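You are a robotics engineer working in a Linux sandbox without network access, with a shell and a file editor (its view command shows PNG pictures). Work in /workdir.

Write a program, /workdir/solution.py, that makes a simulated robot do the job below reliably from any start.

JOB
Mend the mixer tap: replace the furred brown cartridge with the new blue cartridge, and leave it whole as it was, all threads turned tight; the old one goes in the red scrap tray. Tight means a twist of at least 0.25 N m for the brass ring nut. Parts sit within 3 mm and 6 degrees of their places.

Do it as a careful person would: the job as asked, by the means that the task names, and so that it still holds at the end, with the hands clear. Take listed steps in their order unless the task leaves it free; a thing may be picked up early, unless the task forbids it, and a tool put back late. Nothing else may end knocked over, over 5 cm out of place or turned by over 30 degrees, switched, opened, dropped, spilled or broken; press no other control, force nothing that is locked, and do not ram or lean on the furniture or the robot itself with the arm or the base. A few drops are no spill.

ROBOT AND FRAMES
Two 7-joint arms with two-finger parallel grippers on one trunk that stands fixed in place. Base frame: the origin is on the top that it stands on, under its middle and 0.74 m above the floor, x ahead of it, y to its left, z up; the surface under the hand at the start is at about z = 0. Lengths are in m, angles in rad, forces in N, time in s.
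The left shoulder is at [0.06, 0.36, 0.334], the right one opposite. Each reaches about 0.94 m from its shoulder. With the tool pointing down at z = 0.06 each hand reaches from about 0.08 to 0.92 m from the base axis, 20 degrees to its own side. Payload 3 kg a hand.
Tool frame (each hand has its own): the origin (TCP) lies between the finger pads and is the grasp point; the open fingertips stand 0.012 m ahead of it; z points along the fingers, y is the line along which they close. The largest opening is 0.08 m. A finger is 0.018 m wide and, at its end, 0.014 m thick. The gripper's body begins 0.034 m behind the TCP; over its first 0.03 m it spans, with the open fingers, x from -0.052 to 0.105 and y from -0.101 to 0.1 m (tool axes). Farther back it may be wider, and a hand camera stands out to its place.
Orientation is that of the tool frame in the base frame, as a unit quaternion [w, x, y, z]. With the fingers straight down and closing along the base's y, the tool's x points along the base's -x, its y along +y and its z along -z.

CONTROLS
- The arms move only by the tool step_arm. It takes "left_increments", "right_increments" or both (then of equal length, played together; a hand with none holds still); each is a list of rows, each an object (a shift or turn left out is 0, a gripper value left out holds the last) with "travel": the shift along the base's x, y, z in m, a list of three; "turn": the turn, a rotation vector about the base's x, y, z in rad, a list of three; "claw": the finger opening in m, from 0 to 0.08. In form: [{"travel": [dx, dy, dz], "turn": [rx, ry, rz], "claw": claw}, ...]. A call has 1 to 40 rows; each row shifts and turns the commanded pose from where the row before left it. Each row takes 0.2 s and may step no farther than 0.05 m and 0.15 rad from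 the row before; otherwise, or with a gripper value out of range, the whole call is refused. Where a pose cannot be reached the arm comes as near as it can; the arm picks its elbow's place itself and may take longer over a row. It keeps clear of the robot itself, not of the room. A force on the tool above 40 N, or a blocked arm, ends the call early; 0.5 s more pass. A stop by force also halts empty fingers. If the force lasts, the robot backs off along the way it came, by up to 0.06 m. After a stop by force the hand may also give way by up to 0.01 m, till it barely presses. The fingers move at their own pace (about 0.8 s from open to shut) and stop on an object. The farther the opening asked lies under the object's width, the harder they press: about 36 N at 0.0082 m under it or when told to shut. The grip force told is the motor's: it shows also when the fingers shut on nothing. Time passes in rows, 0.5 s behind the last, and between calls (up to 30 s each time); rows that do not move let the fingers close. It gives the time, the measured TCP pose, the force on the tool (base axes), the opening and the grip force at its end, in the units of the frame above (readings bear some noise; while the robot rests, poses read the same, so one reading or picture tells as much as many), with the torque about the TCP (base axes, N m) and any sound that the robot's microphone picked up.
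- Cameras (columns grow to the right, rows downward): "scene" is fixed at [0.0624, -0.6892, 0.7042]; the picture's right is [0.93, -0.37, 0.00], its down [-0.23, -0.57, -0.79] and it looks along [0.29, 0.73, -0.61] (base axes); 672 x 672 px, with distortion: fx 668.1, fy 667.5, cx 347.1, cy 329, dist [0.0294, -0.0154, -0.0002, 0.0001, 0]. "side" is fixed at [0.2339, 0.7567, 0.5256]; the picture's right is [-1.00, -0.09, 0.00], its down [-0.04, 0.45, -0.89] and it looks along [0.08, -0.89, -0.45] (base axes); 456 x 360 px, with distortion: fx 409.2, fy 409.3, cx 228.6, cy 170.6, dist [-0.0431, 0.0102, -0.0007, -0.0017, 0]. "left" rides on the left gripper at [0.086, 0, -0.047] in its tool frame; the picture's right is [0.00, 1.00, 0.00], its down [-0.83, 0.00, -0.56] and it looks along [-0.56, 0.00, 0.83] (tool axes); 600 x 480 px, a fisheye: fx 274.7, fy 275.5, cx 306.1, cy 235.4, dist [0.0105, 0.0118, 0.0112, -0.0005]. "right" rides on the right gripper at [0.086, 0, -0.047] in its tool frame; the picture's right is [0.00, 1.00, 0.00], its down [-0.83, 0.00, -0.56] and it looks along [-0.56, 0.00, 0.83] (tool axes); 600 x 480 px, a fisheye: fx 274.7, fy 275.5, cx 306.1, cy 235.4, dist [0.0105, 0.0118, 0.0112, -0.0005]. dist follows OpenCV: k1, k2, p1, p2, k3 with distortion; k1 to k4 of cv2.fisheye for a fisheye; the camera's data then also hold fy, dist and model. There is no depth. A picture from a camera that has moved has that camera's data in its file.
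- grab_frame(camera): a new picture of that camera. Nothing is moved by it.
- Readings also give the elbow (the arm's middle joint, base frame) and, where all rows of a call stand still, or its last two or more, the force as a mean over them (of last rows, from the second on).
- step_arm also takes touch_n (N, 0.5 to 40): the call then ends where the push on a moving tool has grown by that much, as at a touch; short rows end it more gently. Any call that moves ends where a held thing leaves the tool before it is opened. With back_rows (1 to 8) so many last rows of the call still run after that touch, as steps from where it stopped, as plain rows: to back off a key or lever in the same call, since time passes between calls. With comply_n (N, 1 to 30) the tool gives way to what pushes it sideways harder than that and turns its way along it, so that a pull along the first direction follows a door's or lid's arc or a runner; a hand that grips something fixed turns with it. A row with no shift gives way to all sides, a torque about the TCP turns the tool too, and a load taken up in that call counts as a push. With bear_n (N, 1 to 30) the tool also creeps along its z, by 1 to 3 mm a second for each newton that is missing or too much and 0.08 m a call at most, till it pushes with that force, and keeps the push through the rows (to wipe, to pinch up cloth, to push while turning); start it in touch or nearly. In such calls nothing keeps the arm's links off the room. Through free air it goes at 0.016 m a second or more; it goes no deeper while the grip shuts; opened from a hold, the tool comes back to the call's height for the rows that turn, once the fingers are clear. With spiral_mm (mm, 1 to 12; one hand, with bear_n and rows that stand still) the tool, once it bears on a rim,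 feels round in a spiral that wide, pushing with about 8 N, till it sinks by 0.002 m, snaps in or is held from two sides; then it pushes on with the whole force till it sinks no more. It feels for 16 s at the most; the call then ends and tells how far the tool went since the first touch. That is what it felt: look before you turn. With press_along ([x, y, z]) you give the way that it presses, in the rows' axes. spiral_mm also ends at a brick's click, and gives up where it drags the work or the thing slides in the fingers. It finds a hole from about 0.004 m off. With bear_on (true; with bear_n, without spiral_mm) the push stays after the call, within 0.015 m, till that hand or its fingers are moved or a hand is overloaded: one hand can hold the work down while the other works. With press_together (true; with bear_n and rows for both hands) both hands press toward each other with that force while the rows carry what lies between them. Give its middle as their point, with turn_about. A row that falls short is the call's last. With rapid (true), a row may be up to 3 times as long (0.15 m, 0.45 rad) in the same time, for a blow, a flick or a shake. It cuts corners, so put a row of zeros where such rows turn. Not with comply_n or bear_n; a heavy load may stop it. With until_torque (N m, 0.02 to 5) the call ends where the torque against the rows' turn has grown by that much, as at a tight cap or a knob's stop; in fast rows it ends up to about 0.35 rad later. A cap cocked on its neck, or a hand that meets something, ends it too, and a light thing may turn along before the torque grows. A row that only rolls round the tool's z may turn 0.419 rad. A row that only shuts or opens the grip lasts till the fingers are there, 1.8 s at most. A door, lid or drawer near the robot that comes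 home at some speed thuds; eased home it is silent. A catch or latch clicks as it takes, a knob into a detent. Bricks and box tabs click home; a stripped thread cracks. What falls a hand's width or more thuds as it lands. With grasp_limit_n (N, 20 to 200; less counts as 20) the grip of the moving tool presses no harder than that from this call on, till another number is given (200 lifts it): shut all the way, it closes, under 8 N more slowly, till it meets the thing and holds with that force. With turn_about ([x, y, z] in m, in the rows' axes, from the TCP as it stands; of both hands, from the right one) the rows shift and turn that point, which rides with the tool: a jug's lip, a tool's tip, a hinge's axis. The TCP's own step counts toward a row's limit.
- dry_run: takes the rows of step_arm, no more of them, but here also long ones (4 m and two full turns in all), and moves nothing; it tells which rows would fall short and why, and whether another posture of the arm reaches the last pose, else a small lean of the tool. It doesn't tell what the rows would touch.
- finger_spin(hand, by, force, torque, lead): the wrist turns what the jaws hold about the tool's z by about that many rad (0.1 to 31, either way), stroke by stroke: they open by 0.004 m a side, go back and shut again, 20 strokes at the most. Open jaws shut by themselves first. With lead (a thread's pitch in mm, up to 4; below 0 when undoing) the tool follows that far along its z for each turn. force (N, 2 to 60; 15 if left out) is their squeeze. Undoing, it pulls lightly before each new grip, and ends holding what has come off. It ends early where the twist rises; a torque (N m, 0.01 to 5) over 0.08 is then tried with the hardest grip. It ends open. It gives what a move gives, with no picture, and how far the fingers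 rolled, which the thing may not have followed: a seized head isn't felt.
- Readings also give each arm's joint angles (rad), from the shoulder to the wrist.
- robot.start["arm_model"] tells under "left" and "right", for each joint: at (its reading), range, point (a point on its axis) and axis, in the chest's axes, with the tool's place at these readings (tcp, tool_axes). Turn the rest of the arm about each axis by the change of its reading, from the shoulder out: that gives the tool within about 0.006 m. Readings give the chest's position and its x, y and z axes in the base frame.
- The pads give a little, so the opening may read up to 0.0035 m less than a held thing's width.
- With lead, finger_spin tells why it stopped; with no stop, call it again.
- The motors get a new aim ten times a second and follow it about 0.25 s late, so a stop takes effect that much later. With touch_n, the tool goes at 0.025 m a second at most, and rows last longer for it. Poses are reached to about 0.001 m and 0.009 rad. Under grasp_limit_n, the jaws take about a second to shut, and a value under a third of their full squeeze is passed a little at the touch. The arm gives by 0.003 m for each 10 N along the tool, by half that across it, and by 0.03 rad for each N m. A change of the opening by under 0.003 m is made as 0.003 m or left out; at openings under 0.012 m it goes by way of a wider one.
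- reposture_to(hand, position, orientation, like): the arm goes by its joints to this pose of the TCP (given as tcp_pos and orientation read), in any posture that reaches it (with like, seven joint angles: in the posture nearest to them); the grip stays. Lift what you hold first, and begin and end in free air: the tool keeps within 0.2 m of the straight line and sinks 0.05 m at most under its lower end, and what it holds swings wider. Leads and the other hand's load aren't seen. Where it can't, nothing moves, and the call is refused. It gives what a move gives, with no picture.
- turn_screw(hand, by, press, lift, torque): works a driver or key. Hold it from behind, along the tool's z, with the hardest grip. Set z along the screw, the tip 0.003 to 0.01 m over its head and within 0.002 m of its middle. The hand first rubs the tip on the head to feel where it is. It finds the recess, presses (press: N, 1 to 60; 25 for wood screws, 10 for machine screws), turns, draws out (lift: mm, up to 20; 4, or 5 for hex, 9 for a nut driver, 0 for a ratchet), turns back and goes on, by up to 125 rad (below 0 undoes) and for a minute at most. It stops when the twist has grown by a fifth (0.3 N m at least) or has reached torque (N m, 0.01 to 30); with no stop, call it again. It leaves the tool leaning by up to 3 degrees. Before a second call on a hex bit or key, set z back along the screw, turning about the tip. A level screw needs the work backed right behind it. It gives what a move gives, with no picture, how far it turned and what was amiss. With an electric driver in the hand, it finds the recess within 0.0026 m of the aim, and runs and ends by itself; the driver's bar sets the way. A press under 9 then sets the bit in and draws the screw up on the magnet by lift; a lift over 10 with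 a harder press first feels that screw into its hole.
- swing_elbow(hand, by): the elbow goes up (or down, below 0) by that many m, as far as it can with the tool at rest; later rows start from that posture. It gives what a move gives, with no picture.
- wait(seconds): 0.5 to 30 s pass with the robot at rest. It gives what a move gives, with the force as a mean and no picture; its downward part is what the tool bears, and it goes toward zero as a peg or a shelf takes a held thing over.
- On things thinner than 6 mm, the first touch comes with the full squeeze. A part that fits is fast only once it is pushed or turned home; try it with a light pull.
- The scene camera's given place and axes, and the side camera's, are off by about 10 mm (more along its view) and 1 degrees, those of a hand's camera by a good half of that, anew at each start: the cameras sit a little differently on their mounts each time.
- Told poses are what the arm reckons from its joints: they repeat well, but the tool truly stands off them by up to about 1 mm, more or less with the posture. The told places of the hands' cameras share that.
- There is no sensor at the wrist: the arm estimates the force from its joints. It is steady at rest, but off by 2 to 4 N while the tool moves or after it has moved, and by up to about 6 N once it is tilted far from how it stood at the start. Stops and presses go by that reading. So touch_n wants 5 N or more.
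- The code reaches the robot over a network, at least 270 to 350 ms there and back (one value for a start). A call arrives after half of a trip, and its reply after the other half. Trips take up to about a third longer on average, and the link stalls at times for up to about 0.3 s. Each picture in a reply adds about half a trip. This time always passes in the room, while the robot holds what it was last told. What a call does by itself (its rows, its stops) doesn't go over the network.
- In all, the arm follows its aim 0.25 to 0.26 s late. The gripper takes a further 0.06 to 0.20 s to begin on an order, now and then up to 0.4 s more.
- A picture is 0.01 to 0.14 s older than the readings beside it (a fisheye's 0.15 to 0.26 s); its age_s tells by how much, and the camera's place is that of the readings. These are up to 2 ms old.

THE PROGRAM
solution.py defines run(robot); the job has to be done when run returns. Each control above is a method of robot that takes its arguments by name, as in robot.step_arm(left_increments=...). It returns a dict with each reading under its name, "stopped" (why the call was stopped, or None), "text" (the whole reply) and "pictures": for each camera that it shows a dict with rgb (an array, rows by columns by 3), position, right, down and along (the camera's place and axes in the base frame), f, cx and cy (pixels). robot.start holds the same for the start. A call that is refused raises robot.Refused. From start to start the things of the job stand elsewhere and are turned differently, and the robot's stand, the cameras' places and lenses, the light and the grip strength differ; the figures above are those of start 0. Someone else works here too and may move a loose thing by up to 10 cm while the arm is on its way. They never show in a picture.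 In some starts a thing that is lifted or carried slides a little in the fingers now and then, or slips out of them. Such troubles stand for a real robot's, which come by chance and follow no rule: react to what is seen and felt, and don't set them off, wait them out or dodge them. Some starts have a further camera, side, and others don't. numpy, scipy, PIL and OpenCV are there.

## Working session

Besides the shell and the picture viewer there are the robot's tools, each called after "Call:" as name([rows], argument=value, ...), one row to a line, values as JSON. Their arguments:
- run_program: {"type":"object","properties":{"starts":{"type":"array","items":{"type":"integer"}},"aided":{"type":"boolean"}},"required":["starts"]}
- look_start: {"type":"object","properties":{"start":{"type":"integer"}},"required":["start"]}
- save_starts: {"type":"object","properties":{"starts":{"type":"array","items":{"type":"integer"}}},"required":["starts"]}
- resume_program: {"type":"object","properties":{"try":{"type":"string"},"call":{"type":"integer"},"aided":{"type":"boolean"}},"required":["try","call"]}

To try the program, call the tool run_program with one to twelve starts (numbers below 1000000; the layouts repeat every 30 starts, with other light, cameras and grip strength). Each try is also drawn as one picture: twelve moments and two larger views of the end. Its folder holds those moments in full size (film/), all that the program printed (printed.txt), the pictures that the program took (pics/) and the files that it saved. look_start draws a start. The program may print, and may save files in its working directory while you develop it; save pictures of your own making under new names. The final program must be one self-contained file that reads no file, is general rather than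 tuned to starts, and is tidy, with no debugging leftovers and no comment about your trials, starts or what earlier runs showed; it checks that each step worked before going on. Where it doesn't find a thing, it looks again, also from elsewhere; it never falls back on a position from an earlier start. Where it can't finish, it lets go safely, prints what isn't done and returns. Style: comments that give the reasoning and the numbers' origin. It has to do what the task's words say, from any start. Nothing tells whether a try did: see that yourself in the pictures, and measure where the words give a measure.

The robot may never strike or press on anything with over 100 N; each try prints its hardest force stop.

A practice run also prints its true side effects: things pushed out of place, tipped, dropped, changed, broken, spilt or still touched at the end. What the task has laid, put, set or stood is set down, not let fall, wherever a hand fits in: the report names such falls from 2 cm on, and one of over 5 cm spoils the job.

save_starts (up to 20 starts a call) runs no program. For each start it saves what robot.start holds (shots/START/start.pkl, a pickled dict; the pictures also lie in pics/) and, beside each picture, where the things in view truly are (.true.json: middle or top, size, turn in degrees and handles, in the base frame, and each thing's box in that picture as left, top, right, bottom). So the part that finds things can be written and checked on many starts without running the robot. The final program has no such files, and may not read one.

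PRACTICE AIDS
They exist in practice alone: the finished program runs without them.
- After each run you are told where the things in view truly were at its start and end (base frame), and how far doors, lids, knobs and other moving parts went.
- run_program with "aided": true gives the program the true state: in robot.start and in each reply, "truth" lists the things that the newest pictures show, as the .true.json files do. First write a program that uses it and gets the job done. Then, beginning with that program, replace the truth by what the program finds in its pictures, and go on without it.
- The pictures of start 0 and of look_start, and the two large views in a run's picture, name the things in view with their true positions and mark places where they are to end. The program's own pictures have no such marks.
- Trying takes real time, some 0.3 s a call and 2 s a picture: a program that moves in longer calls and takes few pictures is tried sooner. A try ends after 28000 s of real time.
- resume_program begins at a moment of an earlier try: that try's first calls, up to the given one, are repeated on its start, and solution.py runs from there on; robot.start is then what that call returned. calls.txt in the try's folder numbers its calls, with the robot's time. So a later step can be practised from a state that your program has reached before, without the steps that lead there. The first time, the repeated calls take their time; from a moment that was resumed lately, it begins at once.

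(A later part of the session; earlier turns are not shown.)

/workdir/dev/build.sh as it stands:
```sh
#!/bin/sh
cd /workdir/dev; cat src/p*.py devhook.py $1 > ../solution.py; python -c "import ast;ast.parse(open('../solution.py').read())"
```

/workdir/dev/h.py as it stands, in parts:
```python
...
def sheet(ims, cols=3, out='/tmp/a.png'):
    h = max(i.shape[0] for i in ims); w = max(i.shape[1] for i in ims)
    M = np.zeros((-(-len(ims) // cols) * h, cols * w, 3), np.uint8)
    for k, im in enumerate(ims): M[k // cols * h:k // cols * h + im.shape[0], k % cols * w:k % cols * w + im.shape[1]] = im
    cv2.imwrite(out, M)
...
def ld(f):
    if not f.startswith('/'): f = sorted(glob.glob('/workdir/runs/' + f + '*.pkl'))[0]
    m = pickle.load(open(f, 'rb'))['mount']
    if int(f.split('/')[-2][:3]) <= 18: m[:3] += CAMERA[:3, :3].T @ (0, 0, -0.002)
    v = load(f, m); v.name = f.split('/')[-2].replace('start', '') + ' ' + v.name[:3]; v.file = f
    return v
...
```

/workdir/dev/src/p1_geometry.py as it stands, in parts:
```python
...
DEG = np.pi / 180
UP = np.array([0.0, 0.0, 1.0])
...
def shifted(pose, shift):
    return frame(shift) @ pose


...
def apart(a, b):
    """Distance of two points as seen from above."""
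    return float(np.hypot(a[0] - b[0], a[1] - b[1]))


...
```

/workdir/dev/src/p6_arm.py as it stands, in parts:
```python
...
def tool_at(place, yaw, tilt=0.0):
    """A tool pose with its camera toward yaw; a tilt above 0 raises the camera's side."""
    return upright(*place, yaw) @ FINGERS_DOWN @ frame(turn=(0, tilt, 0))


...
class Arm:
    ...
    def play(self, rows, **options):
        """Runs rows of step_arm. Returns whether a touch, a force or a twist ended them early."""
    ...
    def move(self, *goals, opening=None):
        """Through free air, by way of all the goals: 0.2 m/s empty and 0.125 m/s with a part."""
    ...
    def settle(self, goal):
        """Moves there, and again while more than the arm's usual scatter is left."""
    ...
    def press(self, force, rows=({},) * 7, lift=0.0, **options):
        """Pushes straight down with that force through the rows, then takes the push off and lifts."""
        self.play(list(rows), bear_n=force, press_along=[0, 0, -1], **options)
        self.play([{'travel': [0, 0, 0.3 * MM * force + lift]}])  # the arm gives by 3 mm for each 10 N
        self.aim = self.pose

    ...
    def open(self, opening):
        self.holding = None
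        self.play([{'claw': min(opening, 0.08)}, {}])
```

```bash
cd /workdir/runs/028_start67; sed -n 62,112p log.txt | cut -c1-230; sed -n 143,166p log.txt | cut -c1-230; cd /workdir/dev; python - <<'EOF'
from h import *
ims=[]
for k in (17,18,19,22,25,26):
    v=ld('028_start67/%03d'%k); t=v.truth.get('chrome dome'); print(k, v.tool[:3,3].round(4), t and (t['centre'],t['tilt'],t['yaw']))
    im=np.clip(v.rgb*min(2.5,110/v.rgb.mean()),0,255).astype(np.uint8)[:,:,::-1]
    ims.append(cv2.resize(im[150:480,100:520],None,fx=1.3,fy=1.3))
sheet(ims,3)
EOF
```

```text
# held lever 0.28 at [ 0.443 -0.171  0.046] tilt 1 ERR [ 0.3 -0.3 -0.8] dyaw -0.1 truetilt 1
[117.3] r p=[ 0.4797 -0.1802  0.0424] yaw=165.1 lean=[0.8 0.1] F=[-1.  0.  0.] Tz=0.04 w=0.0313 g=36 j7=0.85 
[119.9] r p=[ 0.4795 -0.1791  0.0169] yaw=165.1 lean=[0.8 0.1] F=[-0.6  0.4  0.9] Tz=0.01 w=0.0313 g=36 j7=0.89 stopped in row 9 (right hand): the force on the tool changed by as much as was asked; the commanded pose now lies on t
[121.3] r p=[ 0.4791 -0.1798  0.0169] yaw=165.1 lean=[0.8 0.1] F=[-1.8  0.2  1. ] Tz=0.03 w=0.0313 g=36 j7=0.89 stopped in row 2 (right hand): the force on the tool changed by as much as was asked; the commanded pose now lies on t
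[122.7] r p=[ 0.4792 -0.1798  0.0169] yaw=165.1 lean=[0.8 0.1] F=[-1.9  0.1  1.3] Tz=0.03 w=0.0544 g=0 j7=0.89 
[123.9] r p=[ 0.4794 -0.1805  0.067 ] yaw=165.2 lean=[0.8 0.1] F=[-1.2 -0.3 -0.3] Tz=-0.20 w=0.0544 g=0 j7=0.81 
@ 015_park-set_down_lever
# see lever 0.42 at [ 0.441 -0.169  0.008] tilt 11 ERR [ 0.6 -0.2 -0.5] dyaw 0.1 truetilt 11
[126.8] r p=[ 0.4792 -0.1809  0.2504] yaw=165.1 lean=[0.9 0.1] F=[-1.9  1.3 -0.2] Tz=-0.05 w=0.0544 g=0 j7=0.58 
[129.8] r p=[0.2934 0.0323 0.202 ] yaw=-139.8 lean=[-0.   0.4] F=[-0.8  0.2  0.8] Tz=0.04 w=0.0785 g=0 j7=0.27 
@ 016_pull_off-hover_over_tap_dome
[131.5] r p=[0.2936 0.0324 0.187 ] yaw=-139.9 lean=[-0.   0.4] F=[-1.  -0.7  1. ] Tz=-0.12 w=0.0785 g=0 j7=0.30 
[134.1] r p=[0.2943 0.0323 0.1517] yaw=-139.9 lean=[-0.   0.4] F=[-1.   0.7  0.2] Tz=-0.03 w=0.0785 g=0 j7=0.38 
[136.0] r p=[0.2935 0.0329 0.1518] yaw=-139.9 lean=[-0.3 -0.2] F=[-2.7  3.9  0.8] Tz=-0.06 w=0.0561 g=36 j7=0.40 
[139.0] r p=[0.2938 0.0323 0.1924] yaw=-139.9 lean=[-0.2 -0.2] F=[-0.3  0.6  0.7] Tz=-0.03 w=0.0561 g=36 j7=0.30 heard: pop
# cheapest 2.3 tilt 0
# placing [ 0.48 -0.29  0.  ] lean 0
[141.2] r p=[0.2935 0.0321 0.2492] yaw=-139.9 lean=[-0.3 -0.1] F=[-0.7 -0.2  0.2] Tz=-0.01 w=0.0561 g=36 j7=0.23 
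[146.7] r p=[ 0.4795 -0.2905  0.0654] yaw=179.8 lean=[ 0.1 -0.1] F=[-0.2  0.2  0.5] Tz=-0.03 w=0.0561 g=36 j7=0.28 
@ 017_park-set_down_dome
# held dome 0.3 at [ 0.479 -0.291  0.057] tilt 1 ERR [-0.3  0.2 -0.4]  truetilt 1
[148.3] r p=[ 0.4811 -0.2895  0.0567] yaw=-179.7 lean=[-0.7  0.6] F=[-1.2 -0.4  0.1] Tz=-0.07 w=0.0561 g=36 j7=0.30 
[150.9] r p=[ 0.4819 -0.2895  0.032 ] yaw=-179.7 lean=[-0.6  0.6] F=[-1.   0.2  0.2] Tz=-0.09 w=0.0561 g=36 j7=0.34 stopped in row 9 (right hand): the force on the tool changed by as much as was asked; the commanded pose now lies 
[152.2] r p=[ 0.4818 -0.2895  0.0319] yaw=-179.7 lean=[-0.6  0.6] F=[-0.8 -0.2 -0.4] Tz=0.03 w=0.0561 g=36 j7=0.33 stopped in row 2 (right hand): the force on the tool changed by as much as was asked; the commanded pose now lies o
[153.9] r p=[ 0.481  -0.2893  0.032 ] yaw=-179.7 lean=[-0.6  0.6] F=[-0.5 -1.  -0.2] Tz=0.02 w=0.0782 g=0 j7=0.34 
[154.9] r p=[ 0.4805 -0.2893  0.0437] yaw=-179.7 lean=[-0.6  0.6] F=[-1.6  0.7 -0.7] Tz=-0.07 w=0.0782 g=0 j7=0.32 
@ 018_set_down-shake_off_dome
# shake 0.07 0.16
[156.4] r p=[ 0.4817 -0.2893  0.0322] yaw=-179.7 lean=[-0.6  0.6] F=[-0.4  1.1  0.3] Tz=-0.03 w=0.0782 g=0 j7=0.33 
[158.7] r p=[ 0.4821 -0.2895  0.0311] yaw=-180.0 lean=[-1.3  0.1] F=[-2.4  0.   9.8] Tz=-0.07 w=0.0782 g=0 j7=0.36 
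[159.7] r p=[ 0.4818 -0.2899  0.0341] yaw=-180.0 lean=[-0.5  0.5] F=[-0.6 -0.2 -0.7] Tz=-0.16 w=0.0782 g=0 j7=0.33 
[161.3] r p=[ 0.4813 -0.2897  0.034 ] yaw=-180.0 lean=[-0.5  0.5] F=[-1.5  0.5  1.1] Tz=-0.12 w=0.0561 g=36 j7=0.33 
[162.8] r p=[ 0.4813 -0.2898  0.0339] yaw=-180.0 lean=[-0.5  0.5] F=[-1.5  0.4  0.8] Tz=-0.13 w=0.0782 g=0 j7=0.33 
[163.9] r p=[ 0.4802 -0.2894  0.044 ] yaw=-180.0 lean=[-0.9  0.5] F=[-1.   1.8  0. ] Tz=-0.09 w=0.0782 g=0 j7=0.33 
@ 019_set_down-shake_off_dome
# shake 0.09 0.15
[165.4] r p=[ 0.4808 -0.2893  0.032 ] yaw=179.9 lean=[-0.9  0.5] F=[-1.3  0.3  0.1] Tz=0.07 w=0.0782 g=0 j7=0.35 
[167.7] r p=[ 0.4807 -0.29    0.031 ] yaw=-179.8 lean=[-1.1  0.2] F=[-2.3 -0.2  9.2] Tz=-0.06 w=0.0782 g=1 j7=0.36 
[168.7] r p=[ 0.4806 -0.2893  0.0331] yaw=-179.9 lean=[-0.8  0.5] F=[-1.1  1.  -0.1] Tz=-0.01 w=0.0782 g=0 j7=0.34 
[170.9] r p=[ 0.4807 -0.2892  0.033 ] yaw=-179.9 lean=[-0.7  0.5] F=[-0.9  1.3  0.2] Tz=-0.01 w=0.0561 g=36 j7=0.34 
[172.3] r p=[ 0.4807 -0.2892  0.0333] yaw=-179.9 lean=[-0.7  0.5] F=[-1.   0.3  0. ] Tz=-0.06 w=0.0782 g=0 j7=0.34 
[173.3] r p=[ 0.4802 -0.2893  0.0444] yaw=-179.9 lean=[-0.7  0.5] F=[-1.6  0.2 -0.6] Tz=-0.05 w=0.0782 g=0 j7=0.33 
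@ 020_set_down-shake_off_dome
# shake 0.09 0.11
[174.9] r p=[ 0.4815 -0.2895  0.0324] yaw=-179.9 lean=[-0.7  0.5] F=[-1.2  0.5  1.3] Tz=-0.02 w=0.0782 g=0 j7=0.34 
[177.2] r p=[ 0.4813 -0.2904  0.0309] yaw=179.9 lean=[-1.3  0.2] F=[-2.8 -0.6 10.3] Tz=-0.14 w=0.0782 g=1 j7=0.36 
[178.5] r p=[ 0.4809 -0.29    0.0338] yaw=-179.8 lean=[-0.6  0.5] F=[-0.1  1.2  0.4] Tz=-0.10 w=0.0782 g=0 j7=0.33 
[180.6] r p=[ 0.4808 -0.2899  0.034 ] yaw=-179.8 lean=[-0.6  0.3] F=[-0.9  0.9  0.3] Tz=-0.08 w=0.0561 g=36 j7=0.33 
[182.2] r p=[ 0.4807 -0.2899  0.0339] yaw=-179.8 lean=[-0.6  0.3] F=[-0.8  1.   0. ] Tz=-0.09 w=0.0782 g=0 j7=0.33 
[183.4] r p=[ 0.4807 -0.2895  0.0442] yaw=-179.8 lean=[-0.6  0.3] F=[-0.1  0.6 -0.8] Tz=-0.15 w=0.0782 g=0 j7=0.32 
@ 021_set_down-shake_off_dome
[221.4] r p=[ 0.4814 -0.29    0.0444] yaw=-179.4 lean=[-0.3  0.3] F=[-1.  -0.5  0. ] Tz=-0.12 w=0.0782 g=0 j7=0.30 
@ 025_set_down-shake_off_dome
# shake 0.08 0.12
[223.0] r p=[ 0.4812 -0.2899  0.0323] yaw=-179.5 lean=[-0.3  0.3] F=[-0.9  0.   1. ] Tz=-0.06 w=0.0782 g=0 j7=0.31 
[225.2] r p=[ 0.4819 -0.2898  0.0312] yaw=179.9 lean=[-1.   0.2] F=[-2.8  0.1 11.1] Tz=-0.07 w=0.0782 g=0 j7=0.34 
[226.2] r p=[ 0.4807 -0.2902  0.0346] yaw=-179.7 lean=[-0.5  0.3] F=[-1.5 -0.5 -0.8] Tz=-0.05 w=0.0782 g=0 j7=0.31 
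[228.4] r p=[ 0.4809 -0.2901  0.0342] yaw=-179.7 lean=[-0.5  0.3] F=[-2.1 -0.3 -1. ] Tz=-0.06 w=0.0561 g=37 j7=0.31 
[229.8] r p=[ 0.4808 -0.2899  0.0343] yaw=-179.7 lean=[-0.5  0.3] F=[-2.1 -0.3 -1.3] Tz=-0.07 w=0.0782 g=0 j7=0.31 
[231.1] r p=[ 0.4805 -0.2892  0.0845] yaw=-179.7 lean=[-0.5  0.2] F=[-1.3  1.5 -0.2] Tz=-0.06 w=0.0782 g=0 j7=0.25 
@ 026_park-set_down_dome
# see dome 0.04 at [ 0.494 -0.299  0.023] tilt 0 ERR [ 13.1   1.5 -54. ]  truetilt 4
[233.7] r p=[ 0.4804 -0.2899  0.2504] yaw=-179.7 lean=[-0.5  0.3] F=[-1.7  0.6  0. ] Tz=-0.17 w=0.0782 g=0 j7=0.12 
[236.9] r p=[0.294  0.0325 0.2028] yaw=176.1 lean=[0.1 0.2] F=[-1.9  0.6 -0.1] Tz=0.01 w=0.0721 g=0 j7=1.03 
@ 027_unscrew-hover_over_tap_ringnut
[238.7] r p=[0.2938 0.0324 0.1871] yaw=176.1 lean=[0.  0.2] F=[-1.1 -0.8  0.8] Tz=-0.02 w=0.0721 g=0 j7=1.06 
[241.3] r p=[0.2948 0.0323 0.1612] yaw=176.1 lean=[0.1 0.2] F=[-0.5  0.7  0.8] Tz=-0.09 w=0.0721 g=0 j7=1.13 stopped in row 9 (right hand): the force on the tool changed by as much as was asked; the commanded pose now lies on the 
[242.9] r p=[0.2947 0.0329 0.1596] yaw=176.2 lean=[ 0.3 -0. ] F=[-1.   0.2  0.6] Tz=0.08 w=0.0721 g=0 j7=1.14 stopped in row 3 (right hand): the force on the tool changed by as much as was asked; the commanded pose now lies on the
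[244.4] r p=[0.2946 0.0332 0.1575] yaw=176.2 lean=[-0.2  0.1] F=[-1.2  0.4 -0.1] Tz=-0.03 w=0.0721 g=0 j7=1.16 stopped in row 2 (right hand): the force on the tool changed by as much as was asked; the commanded pose now lies on th
[245.6] r p=[0.2946 0.0335 0.1556] yaw=176.2 lean=[-0.  -0.1] F=[-2.3  2.2  7. ] Tz=-0.08 w=0.0721 g=0 j7=1.16 
[247.4] r p=[0.2946 0.0318 0.1517] yaw=176.2 lean=[-0.  -0.3] F=[-0.2  1.1  0.4] Tz=0.05 w=0.0558 g=36 j7=1.18 
[248.9] r p=[0.2946 0.0318 0.1517] yaw=176.2 lean=[-0.  -0.3] F=[-0.4  0.9  0.4] Tz=0.06 w=0.0717 g=0 j7=1.18 
# TROUBLE the fingers shut to 56 mm, not to 50 mm
[251.9] r p=[0.2939 0.0327 0.1918] yaw=176.2 lean=[-0.  -0.3] F=[-0.1  0.3  0. ] Tz=-0.02 w=0.0717 g=0 j7=1.06 
[253.1] r p=[0.2934 0.0323 0.2499] yaw=176.2 lean=[-0.  -0.3] F=[-1.3  0.7 -0.8] Tz=-0.09 w=0.0717 g=0 j7=0.96 
17 [ 0.4795 -0.2905  0.0654] ([0.479, -0.291, 0.057], 1, -121.0)
18 [ 0.4805 -0.2893  0.0437] ([0.481, -0.3, 0.036], 3, -120.0)
19 [ 0.4802 -0.2894  0.044 ] ([0.48, -0.3, 0.037], 3, -121.0)
22 [ 0.481  -0.2897  0.0444] ([0.481, -0.3, 0.038], 4, -121.0)
25 [ 0.4814 -0.29    0.0444] ([0.482, -0.3, 0.037], 4, -122.0)
26 [ 0.4805 -0.2892  0.0845] ([0.481, -0.3, 0.077], 4, -122.0)
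```

View /tmp/a.png

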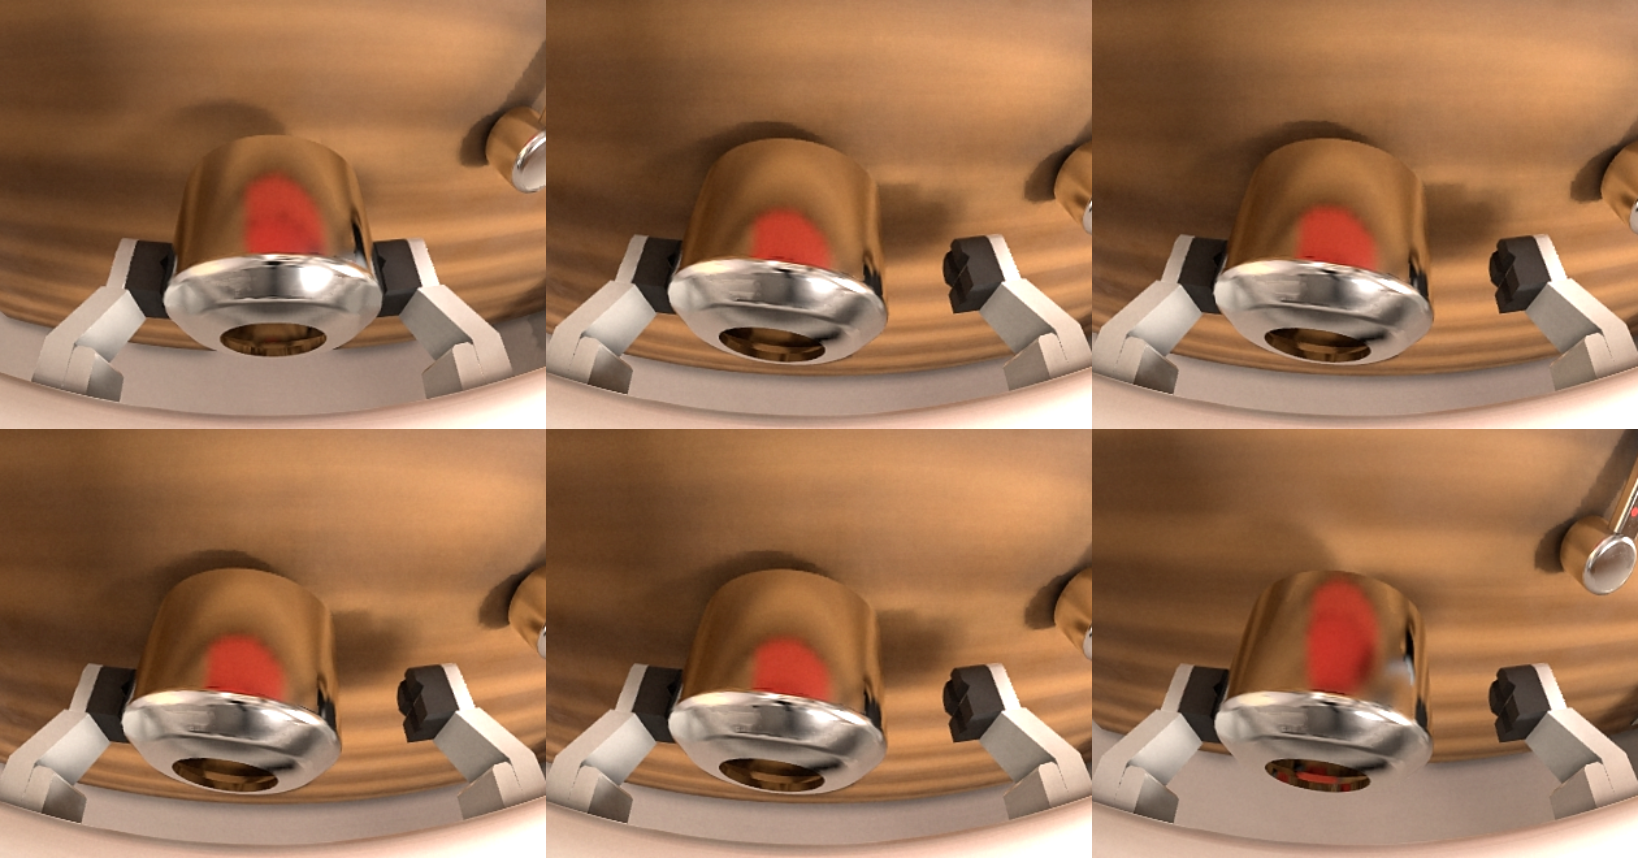

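```bash
cd /workdir/dev; cat > e1.py <<'EOF'
def run(robot):
    arm = Arm(robot, 'right'); rng = np.random.default_rng(1)
    def tr():
        rep = robot.grab_frame(camera='right'); return {t['name']: t for t in rep['truth']}['chrome dome']
    down = shifted(arm.aim, -0.012 * UP)
    def hanging():
        arm.move(shifted(arm.aim, (0.046 - arm.aim[2, 3]) * UP)); t = tr(); return t['centre'][2] > 0.027, t
    def go_down(): arm.move(shifted(arm.aim, (0.032 - arm.aim[2, 3]) * UP))
    def twist():
        go_down(); arm.press(10, [{}] * 3 + [{'turn': [0, 0, 0.1]}] * 5 + [{'turn': [0, 0, -0.1]}] * 5, lift=0.004)
    def slide():
        go_down(); x = arm.aim[:3, 0] * 0.003
        arm.press(10, [{}] * 3 + [{'travel': x.tolist()}] * 4 + [{'travel': (-x).tolist()}] * 4, lift=0.004)
    def away():
        go_down(); t = tr(); y = arm.aim[:3, 1]; s = np.sign((np.array(t['centre']) - arm.place) @ y); x = -s * y * 0.002
        arm.press(10, [{}] * 3 + [{'travel': x.tolist()}] * 4, lift=0.004)
    def hard():
        go_down(); arm.press(25, lift=0.004)
    def rock():
        go_down(); x = arm.aim[:3, 0] * 0.03
        arm.press(8, [{}] * 3 + [{'turn': x.tolist()}] * 4 + [{'turn': (-x).tolist()}] * 8 + [{'turn': x.tolist()}] * 4, lift=0.004)
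    def pitch():
        go_down(); x = arm.aim[:3, 1] * 0.04
        arm.press(8, [{}] * 3 + [{'turn': x.tolist()}] * 4 + [{'turn': (-x).tolist()}] * 8 + [{'turn': x.tolist()}] * 4, lift=0.004)
    methods = [hard, twist, slide, away, rock, pitch]
    k = 0; stuck, t = hanging()
    for n in range(40):
        if stuck:
            m = methods[k % len(methods)]; k += 1; m(); stuck, t = hanging()
            print('  ', m.__name__, 'STUCK' if stuck else 'free', t['centre'], t['tilt'], t['yaw'])
        else:
            c = t['centre']; rel = -59 + (0 if n < 14 else rng.uniform(-30, 30))
            tool = tool_at((c[0], c[1], 0.032), (t['yaw'] + rel) * DEG); arm.move(shifted(tool, 0.02 * UP)); arm.settle(tool)
            arm.play([{'claw': 0.0}, {}, {}]); w = arm.opening; arm.open(0.078); stuck, t = hanging()
            print('grip rel %.0f w %.4f' % (rel, w), 'STUCK' if stuck else 'free', t['centre'], t['tilt'], t['yaw'])
EOF
./build.sh e1.py
```

```text
(no output)
```

Call:
resume_program(try="028_start67", call=90, aided=true)

```text
start 67: the program ran to its end; ended at 449 s after 236 calls; force stops 3, the hardest at 40 N; side effects: none; picture: runs/029_start67/film.png
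truly, at the start (base frame, m): spare mixer tap middle [0.302, -0.021, 0.069], turned -80.0 degrees; blue cartridge middle [0.346, 0.225, 0.039], turned -90.0 degrees; chrome dome middle [0.293, 0.033, 0.143], turned -80.0 degrees; chrome lever middle [0.3, -0.005, 0.18], turned -80.0 degrees; tap scrap top [0.331, -0.267, 0.004], turned -90.0 degrees; mixer tap leaflet middle [0.609, 0.216, 0.133], turned -86.0 degrees
truly, at the end (base frame, m): spare mixer tap middle [0.302, -0.021, 0.069], turned -80.0 degrees; blue cartridge middle [0.346, 0.225, 0.039], turned -90.0 degrees; chrome dome middle [0.477, -0.319, 0.023], turned -103.0 degrees; chrome lever middle [0.44, -0.169, 0.008], turned 165.0 degrees; tap scrap top [0.331, -0.267, 0.004], turned -90.0 degrees; red scrap tray middle [0.331, -0.267, 0.013], turned -90.0 degrees; folded teal t-shirt middle [0.183, 0.771, 0.03], turned -89.0 degrees; folded teal t-shirt middle [0.189, 0.776, 0.01], turned -91.0 degrees
   hard STUCK [0.48, -0.3, 0.038] 2 -120.0
   twist STUCK [0.481, -0.301, 0.037] 1 -120.0
   slide free [0.481, -0.299, 0.023] 0 -120.0
grip rel -59 w 0.0561 free [0.481, -0.3, 0.023] 0 -120.0
grip rel -59 w 0.0558 free [0.482, -0.29, 0.023] 0 -120.0
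grip rel -59 w 0.0561 free [0.482, -0.29, 0.023] 0 -120.0
grip rel -59 w 0.0561 STUCK [0.481, -0.3, 0.039] 4 -120.0
   away STUCK [0.481, -0.292, 0.038] 3 -120.0
   rock free [0.482, -0.292, 0.023] 0 -120.0
grip rel -59 w 0.0561 free [0.485, -0.303, 0.023] 0 -122.0
grip rel -59 w 0.0561 free [0.485, -0.303, 0.023] 0 -122.0
grip rel -59 w 0.0561 free [0.485, -0.295, 0.023] 0 -123.0
grip rel -59 w 0.0561 free [0.485, -0.295, 0.023] 0 -123.0
grip rel -59 w 0.0561 STUCK [0.485, -0.285, 0.039] 4 -123.0
   pitch free [0.487, -0.285, 0.023] 0 -123.0
grip rel -58 w 0.0561 free [0.487, -0.285, 0.023] 0 -123.0
grip rel -32 w 0.0561 free [0.487, -0.285, 0.023] 0 -122.0
grip rel -80 w 0.0561 STUCK [0.483, -0.295, 0.038] 1 -123.0
   hard free [0.484, -0.293, 0.023] 0 -123.0
grip rel -32 w 0.0561 STUCK [0.488, -0.303, 0.038] 2 -122.0
   twist free [0.491, -0.3, 0.023] 0 -104.0
grip rel -70 w 0.0558 STUCK [0.492, -0.31, 0.037] 1 -104.0
   slide free [0.487, -0.31, 0.023] 0 -104.0
grip rel -64 w 0.0561 STUCK [0.485, -0.3, 0.038] 3 -104.0
   away free [0.486, -0.308, 0.023] 0 -104.0
grip rel -39 w 0.0558 STUCK [0.48, -0.3, 0.039] 4 -104.0
   rock free [0.481, -0.299, 0.023] 0 -104.0
grip rel -64 w 0.0561 STUCK [0.483, -0.31, 0.037] 1 -103.0
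   pitch free [0.482, -0.309, 0.023] 0 -104.0
grip rel -56 w 0.0558 free [0.482, -0.309, 0.023] 0 -104.0
grip rel -87 w 0.0558 free [0.482, -0.309, 0.023] 0 -104.0
grip rel -44 w 0.0564 free [0.477, -0.3, 0.023] 0 -103.0
grip rel -57 w 0.0558 free [0.477, -0.3, 0.023] 0 -104.0
grip rel -69 w 0.0558 free [0.477, -0.3, 0.023] 0 -103.0
grip rel -42 w 0.0561 free [0.477, -0.299, 0.023] 0 -103.0
grip rel -71 w 0.0558 STUCK [0.478, -0.31, 0.037] 1 -103.0
   hard free [0.478, -0.309, 0.023] 0 -103.0
grip rel -62 w 0.0561 free [0.478, -0.309, 0.023] 0 -103.0
grip rel -81 w 0.0564 STUCK [0.477, -0.32, 0.037] 1 -103.0
   twist free [0.477, -0.319, 0.023] 0 -103.0
```

```bash
cd /workdir/dev; cat > e1.py <<'EOF'
def run(robot):
    arm = Arm(robot, 'right'); rng = np.random.default_rng(1)
    def tr():
        rep = robot.grab_frame(camera='right'); return {t['name']: t for t in rep['truth']}['chrome dome']
    def hanging(z):
        arm.move(shifted(arm.aim, (z + 0.014 - arm.aim[2, 3]) * UP)); t = tr(); return t['centre'][2] > 0.027, t
    def free(z):
        arm.move(shifted(arm.aim, (z - arm.aim[2, 3]) * UP)); x = arm.aim[:3, 0] * 0.003
        arm.press(10, [{}] * 3 + [{'travel': x.tolist()}] * 4 + [{'travel': (-x).tolist()}] * 4, lift=0.004)
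    z = 0.032; stuck, t = hanging(z); res = {}; frees = []
    for n in range(72):
        k = 0
        while stuck and k < 6:
            free(z); stuck, t = hanging(z); k += 1
        if k: frees.append(k)
        c = np.array(t['centre']); rel = -59 + rng.uniform(-40, 40)
        z, claw = [(0.022, 0), (0.036, 0), (0.039, 0), (0.042, 0), (0.032, 0.052), (0.032, 0.054)][n % 6]
        arm.move(shifted(arm.aim, (0.07 - arm.aim[2, 3]) * UP))
        tool = tool_at((c[0], c[1], z), (-120 + rel) * DEG); arm.move(shifted(tool, 0.03 * UP)); arm.move(tool)
        arm.play([{'claw': claw}, {}, {}]); w = arm.opening; g = arm.reply['right_grip_force']; arm.open(0.078); stuck, t = hanging(z)
        res.setdefault((z, claw), []).append('%s%.0f/%.1f/%.0f' % ('S' if stuck else '', 1000 * apart(c, t['centre']), w * 1000, g))
    for k, v in res.items(): print(k, ' '.join(v))
    print(frees)
EOF
./build.sh e1.py
```

```text
(no output)
```

Call:
resume_program(try="028_start67", call=90, aided=true)

```text
start 67: the program ran to its end; ended at 834 s after 541 calls; force stops 2, the hardest at 40 N; side effects: none; picture: runs/030_start67/film.png
truly, at the start (base frame, m): spare mixer tap middle [0.302, -0.021, 0.069], turned -80.0 degrees; blue cartridge middle [0.346, 0.225, 0.039], turned -90.0 degrees; chrome dome middle [0.293, 0.033, 0.143], turned -80.0 degrees; chrome lever middle [0.3, -0.005, 0.18], turned -80.0 degrees; tap scrap top [0.331, -0.267, 0.004], turned -90.0 degrees; mixer tap leaflet middle [0.609, 0.216, 0.133], turned -86.0 degrees
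truly, at the end (base frame, m): spare mixer tap middle [0.302, -0.021, 0.069], turned -80.0 degrees; blue cartridge middle [0.346, 0.225, 0.039], turned -90.0 degrees; brass ring nut middle [0.293, 0.033, 0.142], turned -80.0 degrees; chrome dome middle [0.463, -0.346, 0.023], turned -116.0 degrees; chrome lever middle [0.44, -0.169, 0.008], turned 165.0 degrees; furred brown cartridge middle [0.291, 0.032, 0.147], turned -80.0 degrees; tap scrap top [0.331, -0.267, 0.004], turned -90.0 degrees; red scrap tray middle [0.331, -0.267, 0.013], turned -90.0 degrees; folded teal t-shirt middle [0.183, 0.771, 0.03], turned -89.0 degrees; folded teal t-shirt middle [0.189, 0.776, 0.01], turned -91.0 degrees
(0.022, 0) 0/56.4/36 0/55.8/36 0/56.1/36 0/56.1/36 0/56.4/36 1/56.4/36 0/56.4/36 1/55.8/36 0/55.8/36 1/56.1/36 0/56.4/36 0/56.1/36
(0.036, 0) 0/56.1/36 0/55.8/36 0/55.8/37 0/56.1/36 0/56.1/36 0/55.8/36 0/56.1/36 1/56.1/36 0/55.8/36 0/56.1/36 0/56.1/36 0/55.8/36
(0.039, 0) 0/55.8/36 0/55.8/36 1/55.8/35 0/55.8/36 0/55.8/36 0/55.8/36 0/55.8/36 0/55.8/36 1/55.8/36 0/55.8/36 0/55.8/36 0/55.8/36
(0.042, 0) 0/55.8/36 0/55.8/35 1/55.8/35 0/55.8/36 0/55.8/36 1/55.8/36 0/55.8/36 0/55.8/36 0/55.8/36 0/55.8/36 0/55.8/36 0/55.8/36
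(0.032, 0.052) 0/56.4/28 0/56.4/28 0/55.8/21 S11/56.4/28 0/55.8/25 S11/55.8/22 0/56.1/28 S11/56.4/28 1/56.1/29 S11/56.1/28 0/55.8/22 11/55.8/22
(0.032, 0.054) 0/56.4/14 S11/56.4/14 S11/56.1/14 0/56.4/15 3/56.4/18 1/56.4/18 0/56.1/14 10/56.4/15 4/56.1/14 0/56.4/18 0/56.4/18 9/56.4/18
[1, 1, 1, 1, 1, 1, 1]
```

```bash
cd /workdir/dev; sed -i 's/z, claw = \[.*\]\[n % 6\]/z, claw = [(0.025, 0), (0.028, 0), (0.030, 0), (0.0335, 0), (0.035, 0), (0.018, 0)][n % 6]/' e1.py; ./build.sh e1.py
```

```text
(no output)
```

Call:
resume_program(try="028_start67", call=90, aided=true)

```text
start 67: the program ran to its end; ended at 789 s after 511 calls; force stops 0; side effects: none; picture: runs/031_start67/film.png
truly, at the start (base frame, m): spare mixer tap middle [0.302, -0.021, 0.069], turned -80.0 degrees; blue cartridge middle [0.346, 0.225, 0.039], turned -90.0 degrees; chrome dome middle [0.293, 0.033, 0.143], turned -80.0 degrees; chrome lever middle [0.3, -0.005, 0.18], turned -80.0 degrees; tap scrap top [0.331, -0.267, 0.004], turned -90.0 degrees; mixer tap leaflet middle [0.609, 0.216, 0.133], turned -86.0 degrees
truly, at the end (base frame, m): spare mixer tap middle [0.302, -0.021, 0.069], turned -80.0 degrees; blue cartridge middle [0.346, 0.225, 0.039], turned -90.0 degrees; brass ring nut middle [0.293, 0.033, 0.142], turned -80.0 degrees; chrome dome middle [0.473, -0.297, 0.023], turned -114.0 degrees; chrome lever middle [0.44, -0.169, 0.008], turned 165.0 degrees; furred brown cartridge middle [0.291, 0.032, 0.147], turned -80.0 degrees; tap scrap top [0.331, -0.267, 0.004], turned -90.0 degrees; red scrap tray middle [0.331, -0.267, 0.013], turned -90.0 degrees; folded teal t-shirt middle [0.183, 0.771, 0.03], turned -89.0 degrees;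 folded teal t-shirt middle [0.189, 0.776, 0.01], turned -91.0 degrees
(0.025, 0) 0/56.4/36 0/56.1/36 0/56.4/36 0/55.8/36 0/56.4/36 0/56.4/36 1/56.1/36 1/56.1/36 0/56.1/36 0/55.8/36 0/56.4/36 1/56.1/36
(0.028, 0) 0/56.1/36 0/55.8/36 0/56.4/36 0/56.1/36 0/56.4/35 0/56.1/36 0/56.4/36 0/56.1/36 0/56.1/35 0/56.4/36 0/56.1/37 1/55.8/36
(0.03, 0) 0/56.1/36 0/56.4/36 0/56.4/36 1/56.4/36 0/56.4/36 0/55.8/36 0/56.1/36 1/55.8/36 0/56.1/36 0/55.8/36 0/55.8/36 1/56.1/36
(0.0335, 0) 1/56.1/36 0/56.1/36 0/55.8/36 0/56.1/35 0/56.1/36 0/56.1/36 0/56.1/36 0/56.1/36 0/56.1/36 0/55.8/36 0/56.1/36 1/56.1/36
(0.035, 0) 1/56.1/36 0/56.1/36 0/56.1/36 0/56.1/36 0/55.8/36 0/55.8/36 0/55.8/36 0/56.1/36 0/55.8/36 0/55.8/36 0/55.8/36 0/55.8/36
(0.018, 0) 0/55.8/36 0/56.4/36 0/55.8/36 0/56.4/36 0/56.4/36 0/56.1/36 0/55.8/36 0/56.4/36 0/56.1/36 0/56.1/36 0/56.4/36 0/56.1/36
[1]
```

```bash
cd /workdir/runs; for f in $(grep -l "left the tool" */log.txt); do echo "== $f"; grep -n -B3 "left the tool" $f | grep -v "^--" | grep -v "^[0-9]*.@" | cut -c1-130 | tail -8; done 2>/dev/null | head -150
```

```text
== 019_start2/log.txt
37-[73.1] r p=[0.3298 0.1298 0.2026] yaw=-122.8 lean=[-0.3 -0.2] F=[-0.4  0.   0.1] Tz=0.05 w=0.0306 g=35 j7=0.13 stopped in row 3
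38-[74.6] r p=[0.3298 0.1298 0.2026] yaw=-122.8 lean=[-0.3 -0.2] F=[ 0.6 -1.3  0.5] Tz=-0.06 w=0.0306 g=35 j7=0.13 stopped in row 
39-[77.0] r p=[0.3302 0.1302 0.1965] yaw=-122.8 lean=[ 0.2 -0.3] F=[-0.2 -6.7 22.1] Tz=0.01 w=0.0306 g=35 j7=0.14 heard: snap
40:[78.2] r p=[0.3295 0.1291 0.2165] yaw=-122.9 lean=[-0.1 -0.3] F=[ 0.8 -0.3  0.1] Tz=0.06 w=0.0007 g=0 j7=0.13 stopped in row 1 
== 021_start16/log.txt
238-[390.7] r p=[ 0.5003 -0.1716  0.0568] yaw=-172.0 lean=[ 0.1 -0.1] F=[-0.4  0.6 -1.3] Tz=0.16 w=0.0718 g=0 j7=0.76 
239-[393.4] r p=[ 0.5005 -0.1715  0.0221] yaw=-172.0 lean=[ 0.1 -0.1] F=[-1.4  0.8 -0.3] Tz=0.11 w=0.0718 g=0 j7=0.84 
240-[395.2] r p=[ 0.5005 -0.1715  0.0222] yaw=-172.0 lean=[-0.1  0.2] F=[-1.2  0.7 -0.3] Tz=0.09 w=0.0501 g=28 j7=0.83 
241:[396.9] r p=[ 0.5006 -0.1719  0.1281] yaw=-172.0 lean=[-0.2  0.2] F=[-0.5 -0.5 -1.3] Tz=0.00 w=0.0160 g=0 j7=0.56 stopped in r
== 023_start9/log.txt
254-[415.4] r p=[ 0.5896 -0.1093  0.0578] yaw=-179.9 lean=[-0.1  0.1] F=[ 1.4  0.8 -0.4] Tz=0.07 w=0.0716 g=0 j7=0.40 head pan, ti
255-[418.0] r p=[ 0.5905 -0.11    0.023 ] yaw=-179.9 lean=[-0.1  0.1] F=[-0.2 -0.2 -0.4] Tz=0.07 w=0.0716 g=0 j7=0.39 head pan, ti
256-[419.8] r p=[ 0.5894 -0.11    0.0232] yaw=-179.9 lean=[-0.1  0.1] F=[ 0.3  0.6 -0.7] Tz=0.00 w=0.0498 g=32 j7=0.39 head pan, t
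257:[421.7] r p=[ 0.589  -0.1094  0.1566] yaw=-179.9 lean=[ 0.1 -0.5] F=[-0.4 -0.7  0.6] Tz=-0.23 w=0.0144 g=0 j7=0.42 head pan, t
== 024_start41/log.txt
224-[362.1] r p=[ 0.2592 -0.1104  0.0222] yaw=-179.9 lean=[0.1 0.1] F=[-1.1 -0.5  0.3] Tz=0.06 w=0.0717 g=0 j7=-0.16 
225-[363.9] r p=[ 0.2591 -0.1104  0.0222] yaw=-179.9 lean=[0.1 0.1] F=[-1.  -0.5  0.2] Tz=0.05 w=0.0496 g=45 j7=-0.16 
226-[366.8] r p=[ 0.2594 -0.1104  0.2499] yaw=-180.0 lean=[-0.2 -0.1] F=[-0.9 -0.2 -2.9] Tz=0.02 w=0.0496 g=45 j7=0.33 
227:[368.5] r p=[ 0.3417 -0.0439  0.2499] yaw=-164.7 lean=[0.1 0.1] F=[-0.2 -0.7 -1.3] Tz=-0.16 w=0.0053 g=0 j7=0.15 heard: thud |
388-[596.9] r p=[ 0.259  -0.0001  0.0541] yaw=179.8 lean=[  0.1 -10. ] F=[-1.2 -1.6 -0.7] Tz=0.01 w=0.0540 g=0 j7=0.43 
389-[599.6] r p=[ 0.2652 -0.0003  0.0202] yaw=179.4 lean=[ -0.1 -10. ] F=[-1.6 -1.3  0.9] Tz=0.18 w=0.0540 g=0 j7=0.29 
390-[601.4] r p=[ 0.2652 -0.0002  0.02  ] yaw=179.4 lean=[ -0.1 -10. ] F=[-1.9 -1.7  0.9] Tz=0.17 w=0.0312 g=44 j7=0.29 
391:[603.3] r p=[0.2647 0.0001 0.1328] yaw=179.3 lean=[ 0.1 -9.9] F=[-0.9 -2.2 -1.1] Tz=-0.12 w=0.0000 g=35 j7=0.64 stopped in row
== 027_start47/log.txt
54-[104.7] r p=[ 0.22   -0.1101  0.2039] yaw=-15.4 lean=[0.1 0.1] F=[ 0.9  1.6 -1.3] Tz=0.05 w=0.0315 g=43 j7=-2.27 heard: pop
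55-# cheapest 1.2 tilt 0
56-# placing [ 0.46 -0.31  0.  ] lean 0
57:[107.2] r p=[ 0.2444 -0.1294  0.2495] yaw=-32.3 lean=[-0.1 -0.1] F=[0.3 2.1 0.1] Tz=0.05 w=0.0000 g=32 j7=-2.08 stopped in row 
== 027_start61/log.txt
317-[559.9] r p=[ 0.6044 -0.4443  0.0501] yaw=122.6 lean=[4.1 3. ] F=[-0.6 -0.6  2.1] Tz=0.04 w=0.0555 g=0 j7=0.75 head pan, tilt:
318-[562.6] r p=[ 0.6017 -0.4414  0.015 ] yaw=122.7 lean=[4.1 2.7] F=[-0.2  1.4  1.2] Tz=0.14 w=0.0555 g=0 j7=0.75 head pan, tilt:
319-[564.6] r p=[ 0.6016 -0.4415  0.015 ] yaw=122.7 lean=[4.  2.6] F=[-0.2  1.5  1.2] Tz=0.15 w=0.0338 g=39 j7=0.75 head pan, tilt
320:[566.4] r p=[ 0.6043 -0.4456  0.0651] yaw=122.6 lean=[4.1 2.7] F=[ 0.6 -0.1  1.2] Tz=0.00 w=0.0000 g=30 j7=0.75 head pan, tilt
== 028_start60/log.txt
152-[260.1] r p=[0.2748 0.0214 0.1532] yaw=33.9 lean=[ 12.  -18.4] F=[-0.9  0.5  0.8] Tz=0.05 w=0.0558 g=0 j7=-2.20 
153-[261.9] r p=[0.2749 0.0215 0.1534] yaw=33.9 lean=[ 12.2 -18.3] F=[-0.6  0.3  0.3] Tz=0.06 w=0.0337 g=41 j7=-2.20 
154-[264.2] r p=[0.2746 0.0212 0.1849] yaw=33.9 lean=[ 12.1 -18.4] F=[-0.6  0.7 -1.9] Tz=-0.40 w=0.0337 g=41 j7=-2.40 
155:[266.1] r p=[0.2747 0.0216 0.2493] yaw=33.9 lean=[ 12.3 -18.3] F=[-0.8  0.3 -0.5] Tz=-0.25 w=0.0000 g=30 j7=-2.62 stopped in r
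== 028_start65/log.txt
219-[372.4] r p=[ 0.3799 -0.3805  0.0223] yaw=180.0 lean=[ 0.1 -0.1] F=[-0.5 -1.   1.3] Tz=-0.11 w=0.0718 g=0 j7=0.07 
220-[374.2] r p=[ 0.3798 -0.3805  0.0224] yaw=180.0 lean=[ 0.  -0.1] F=[-0.5 -0.8  1.5] Tz=-0.10 w=0.0496 g=33 j7=0.07 
221-[375.7] r p=[ 0.38   -0.3806  0.0728] yaw=180.0 lean=[ 0.  -0.1] F=[ 0.5 -0.7 -0.1] Tz=-0.15 w=0.0496 g=33 j7=-0.04 
222:[377.6] r p=[ 0.3795 -0.3803  0.1926] yaw=180.0 lean=[ 0.  -0.6] F=[2.6 2.  0.8] Tz=-0.10 w=0.0068 g=0 j7=-0.17 heard: thud | 
656-[1128.2] r p=[ 0.4508 -0.2994  0.0316] yaw=179.8 lean=[0.1 0.1] F=[ 1.  -0.4 -0.3] Tz=-0.15 w=0.0800 g=0 j7=1.12 stops so far:
657-[1130.2] r p=[ 0.4507 -0.2994  0.0317] yaw=-179.8 lean=[0.1 0.1] F=[1.2 0.1 0. ] Tz=-0.14 w=0.0563 g=33 j7=1.11 stops so far: 
658-[1131.5] r p=[ 0.4502 -0.2992  0.0816] yaw=-179.8 lean=[-0.   0.1] F=[ 2.   0.  -0.6] Tz=-0.04 w=0.0568 g=0 j7=1.07 stops so f
659:[1132.3] r p=[ 0.4504 -0.2992  0.0882] yaw=-179.8 lean=[-0.   0.1] F=[ 1.5 -1.2  1.1] Tz=-0.03 w=0.0000 g=26 j7=1.07 stops so 
== 028_start70/log.txt
312-[496.7] r p=[ 0.4705 -0.3701  0.0317] yaw=180.0 lean=[0.  0.3] F=[ 3.1 -2.5 -0.1] Tz=-0.19 w=0.0800 g=0 j7=0.55 head pan, tilt
313-[498.5] r p=[ 0.4704 -0.3696  0.0319] yaw=-180.0 lean=[-0.1 -0.1] F=[ 2.7 -3.  -0.4] Tz=-0.10 w=0.0563 g=34 j7=0.56 head pan, 
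314-[499.8] r p=[ 0.4709 -0.3701  0.0824] yaw=-180.0 lean=[-0.1 -0.1] F=[ 0.2  0.8 -2.6] Tz=0.08 w=0.0569 g=0 j7=0.33 head pan, ti
315:[500.5] r p=[ 0.4715 -0.37    0.0887] yaw=-180.0 lean=[-0.1 -0.2] F=[ 0.  -0.2  0.2] Tz=0.13 w=0.0000 g=26 j7=0.30 head pan, t
== 028_start71/log.txt
316-[483.8] r p=[ 0.55   -0.2505  0.0669] yaw=180.0 lean=[ 0.  -0.1] F=[ 0.7  0.2 -3. ] Tz=0.10 w=0.0801 g=0 j7=-0.39 head pan, ti
317-[486.4] r p=[ 0.55   -0.2507  0.0318] yaw=180.0 lean=[ 0. -0.] F=[ 0.7 -0.6 -2.3] Tz=0.05 w=0.0801 g=0 j7=-0.45 head pan, tilt
318-[488.3] r p=[ 0.55   -0.2507  0.0319] yaw=180.0 lean=[ 0.  -0.1] F=[ 0.7 -0.5 -2.2] Tz=0.04 w=0.0560 g=38 j7=-0.45 head pan, t
319:[489.9] r p=[ 0.55   -0.2511  0.082 ] yaw=-179.9 lean=[ 0.  -0.1] F=[-0.6  0.9 -1.6] Tz=-0.11 w=0.0220 g=0 j7=-0.36 head pan, 
== 028_start77/log.txt
78-[148.5] r p=[ 0.5003 -0.4286  0.0672] yaw=-180.0 lean=[0.2 0.1] F=[ 0.  -1.2 -0.3] Tz=0.07 w=0.0511 g=0 j7=0.27 
80-# held dome 0.1 at [ 0.512 -0.428  0.049] tilt 1 ERR [15.7  5.1 25.6]  truetilt 0
81:[150.0] r p=[ 0.4993 -0.4293  0.0673] yaw=179.9 lean=[0.2 0.1] F=[ 0.7 -1.2 -0.7] Tz=0.02 w=0.0000 g=30 j7=0.26 stopped in row 
```

```bash
cd /workdir/runs; for d in 027_*; do echo "== $d"; grep -h "DROP\|Giving\|mended" $d/printed.txt | cut -c1-140; done; grep -n "^@\|^#" 028_start60/log.txt | sed -n '/scrap\|search/,$p' | head -30 | cut -c1-200
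```

```text
== 027_start43
DROP lever [ 0.39 -0.    0.25] -> ([0.346, 0.016, 0.181], 0)
DROP dome [0.38 0.02 0.25] -> ([0.366, 0.027, 0.169], 36)
Giving up: picture cap. Not done: take off the dome; unscrew the ring nut; put the old cartridge in the red tray; fit the new cartridge; scr
== 027_start45
DROP ring nut [ 0.45 -0.19  0.34] -> ([0.438, -0.169, 0.014], 0)
DROP old cartridge [ 0.35 -0.06  0.25] -> ([0.348, -0.063, 0.147], 0)
DROP lever [ 0.42 -0.3   0.25] -> ([0.43, -0.217, 0.008], 11)
The tap is mended.
== 027_start47
DROP lever [ 0.24 -0.13  0.25] -> ([0.283, -0.142, 0.045], 179)
Giving up: trying again has not helped. Not done: take off the lever; take off the dome; unscrew the ring nut; put the old cartridge in the 
== 027_start48
DROP lever [ 0.34 -0.08  0.25] -> ([0.37, 0.037, 0.029], 159)
Giving up: the lever was not found. Not done: take off the lever; take off the dome; unscrew the ring nut; put the old cartridge in the red 
== 027_start49
DROP lever [ 0.42 -0.16  0.25] -> ([0.339, -0.133, 0.012], 179)
Giving up: trying again has not helped. Not done: take off the lever; take off the dome; unscrew the ring nut; put the old cartridge in the 
== 027_start61
DROP lever [ 0.39 -0.02  0.25] -> ([0.376, -0.028, 0.177], 16)
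DROP new cartridge [0.37 0.03 0.25] -> ([0.35, 0.156, 0.018], 89)
Giving up: picture cap. Not done: fit the new cartridge; screw the ring nut tight; fit the dome; fit the lever; see that the old cartridge i
31:@ 008_search-look_over_newcartridge
32:# candidates new cartridge [(np.float64(0.34), array([0.248, 0.227, 0.035])), (np.float64(0.13), array([0.246, 0.215, 0.016]))]
35:@ 009_examine-look_round_newcartridge
38:@ 010_examine-look_round_newcartridge
41:@ 011_examine-look_round_newcartridge
42:# candidates new cartridge [(np.float64(0.4), array([0.246, 0.226, 0.039])), (np.float64(0.05), array([0.256, 0.246, 0.022]))]
43:# examine new cartridge 3 0.4 at [0.246 0.226 0.039] tilt 0 ERR [ 0.2  1.1 -0. ] dyaw -2.0 truetilt 0
44:# lug [0.26, -0.04, None, -0.02] at [0.246 0.226 0.039] tilt 0 ERR [ 0.2  1.1 -0. ] dyaw -2.0 truetilt 0
47:@ 012_pull_off-hover_over_tap_lever
52:# cheapest 1.3 tilt 0
53:# placing [ 0.39 -0.23  0.  ] lean 0
56:@ 013_park-set_down_lever
57:# held lever 0.28 at [ 0.356 -0.21   0.048] tilt 1 ERR [-1.4  1.  -0.4] dyaw -0.1 truetilt 0
63:@ 014_park-set_down_lever
64:# see lever 0.37 at [ 0.356 -0.211  0.008] tilt 11 ERR [ 0.5 -0.2 -0.5] dyaw -0.4 truetilt 11
67:@ 015_pull_off-hover_over_tap_dome
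72:# cheapest 2.3 tilt 0
73:# placing [ 0.41 -0.34  0.  ] lean 0
76:@ 016_park-set_down_dome
77:# held dome 0.21 at [ 0.41  -0.34   0.058] tilt 2 ERR [0.3 0.2 0.3]  truetilt 0
83:@ 017_set_down-shake_off_dome
84:# shake 0.28 0.07
86:@ 018_park-set_down_dome
87:# see dome 0.35 at [ 0.411 -0.34   0.023] tilt 0 ERR [1.2 0.4 0. ]  truetilt 0
90:@ 019_unscrew-hover_over_tap_ringnut
132:# cheapest 1.4 tilt 0
133:# placing [ 0.5  -0.19  0.  ] lean 0
136:@ 020_park-set_down_ringnut
137:# held ring nut 0.37 at [ 0.499 -0.188  0.048] tilt 0 ERR [0.6 0.5 0.3]  truetilt 0
143:@ 021_park-set_down_ringnut
```

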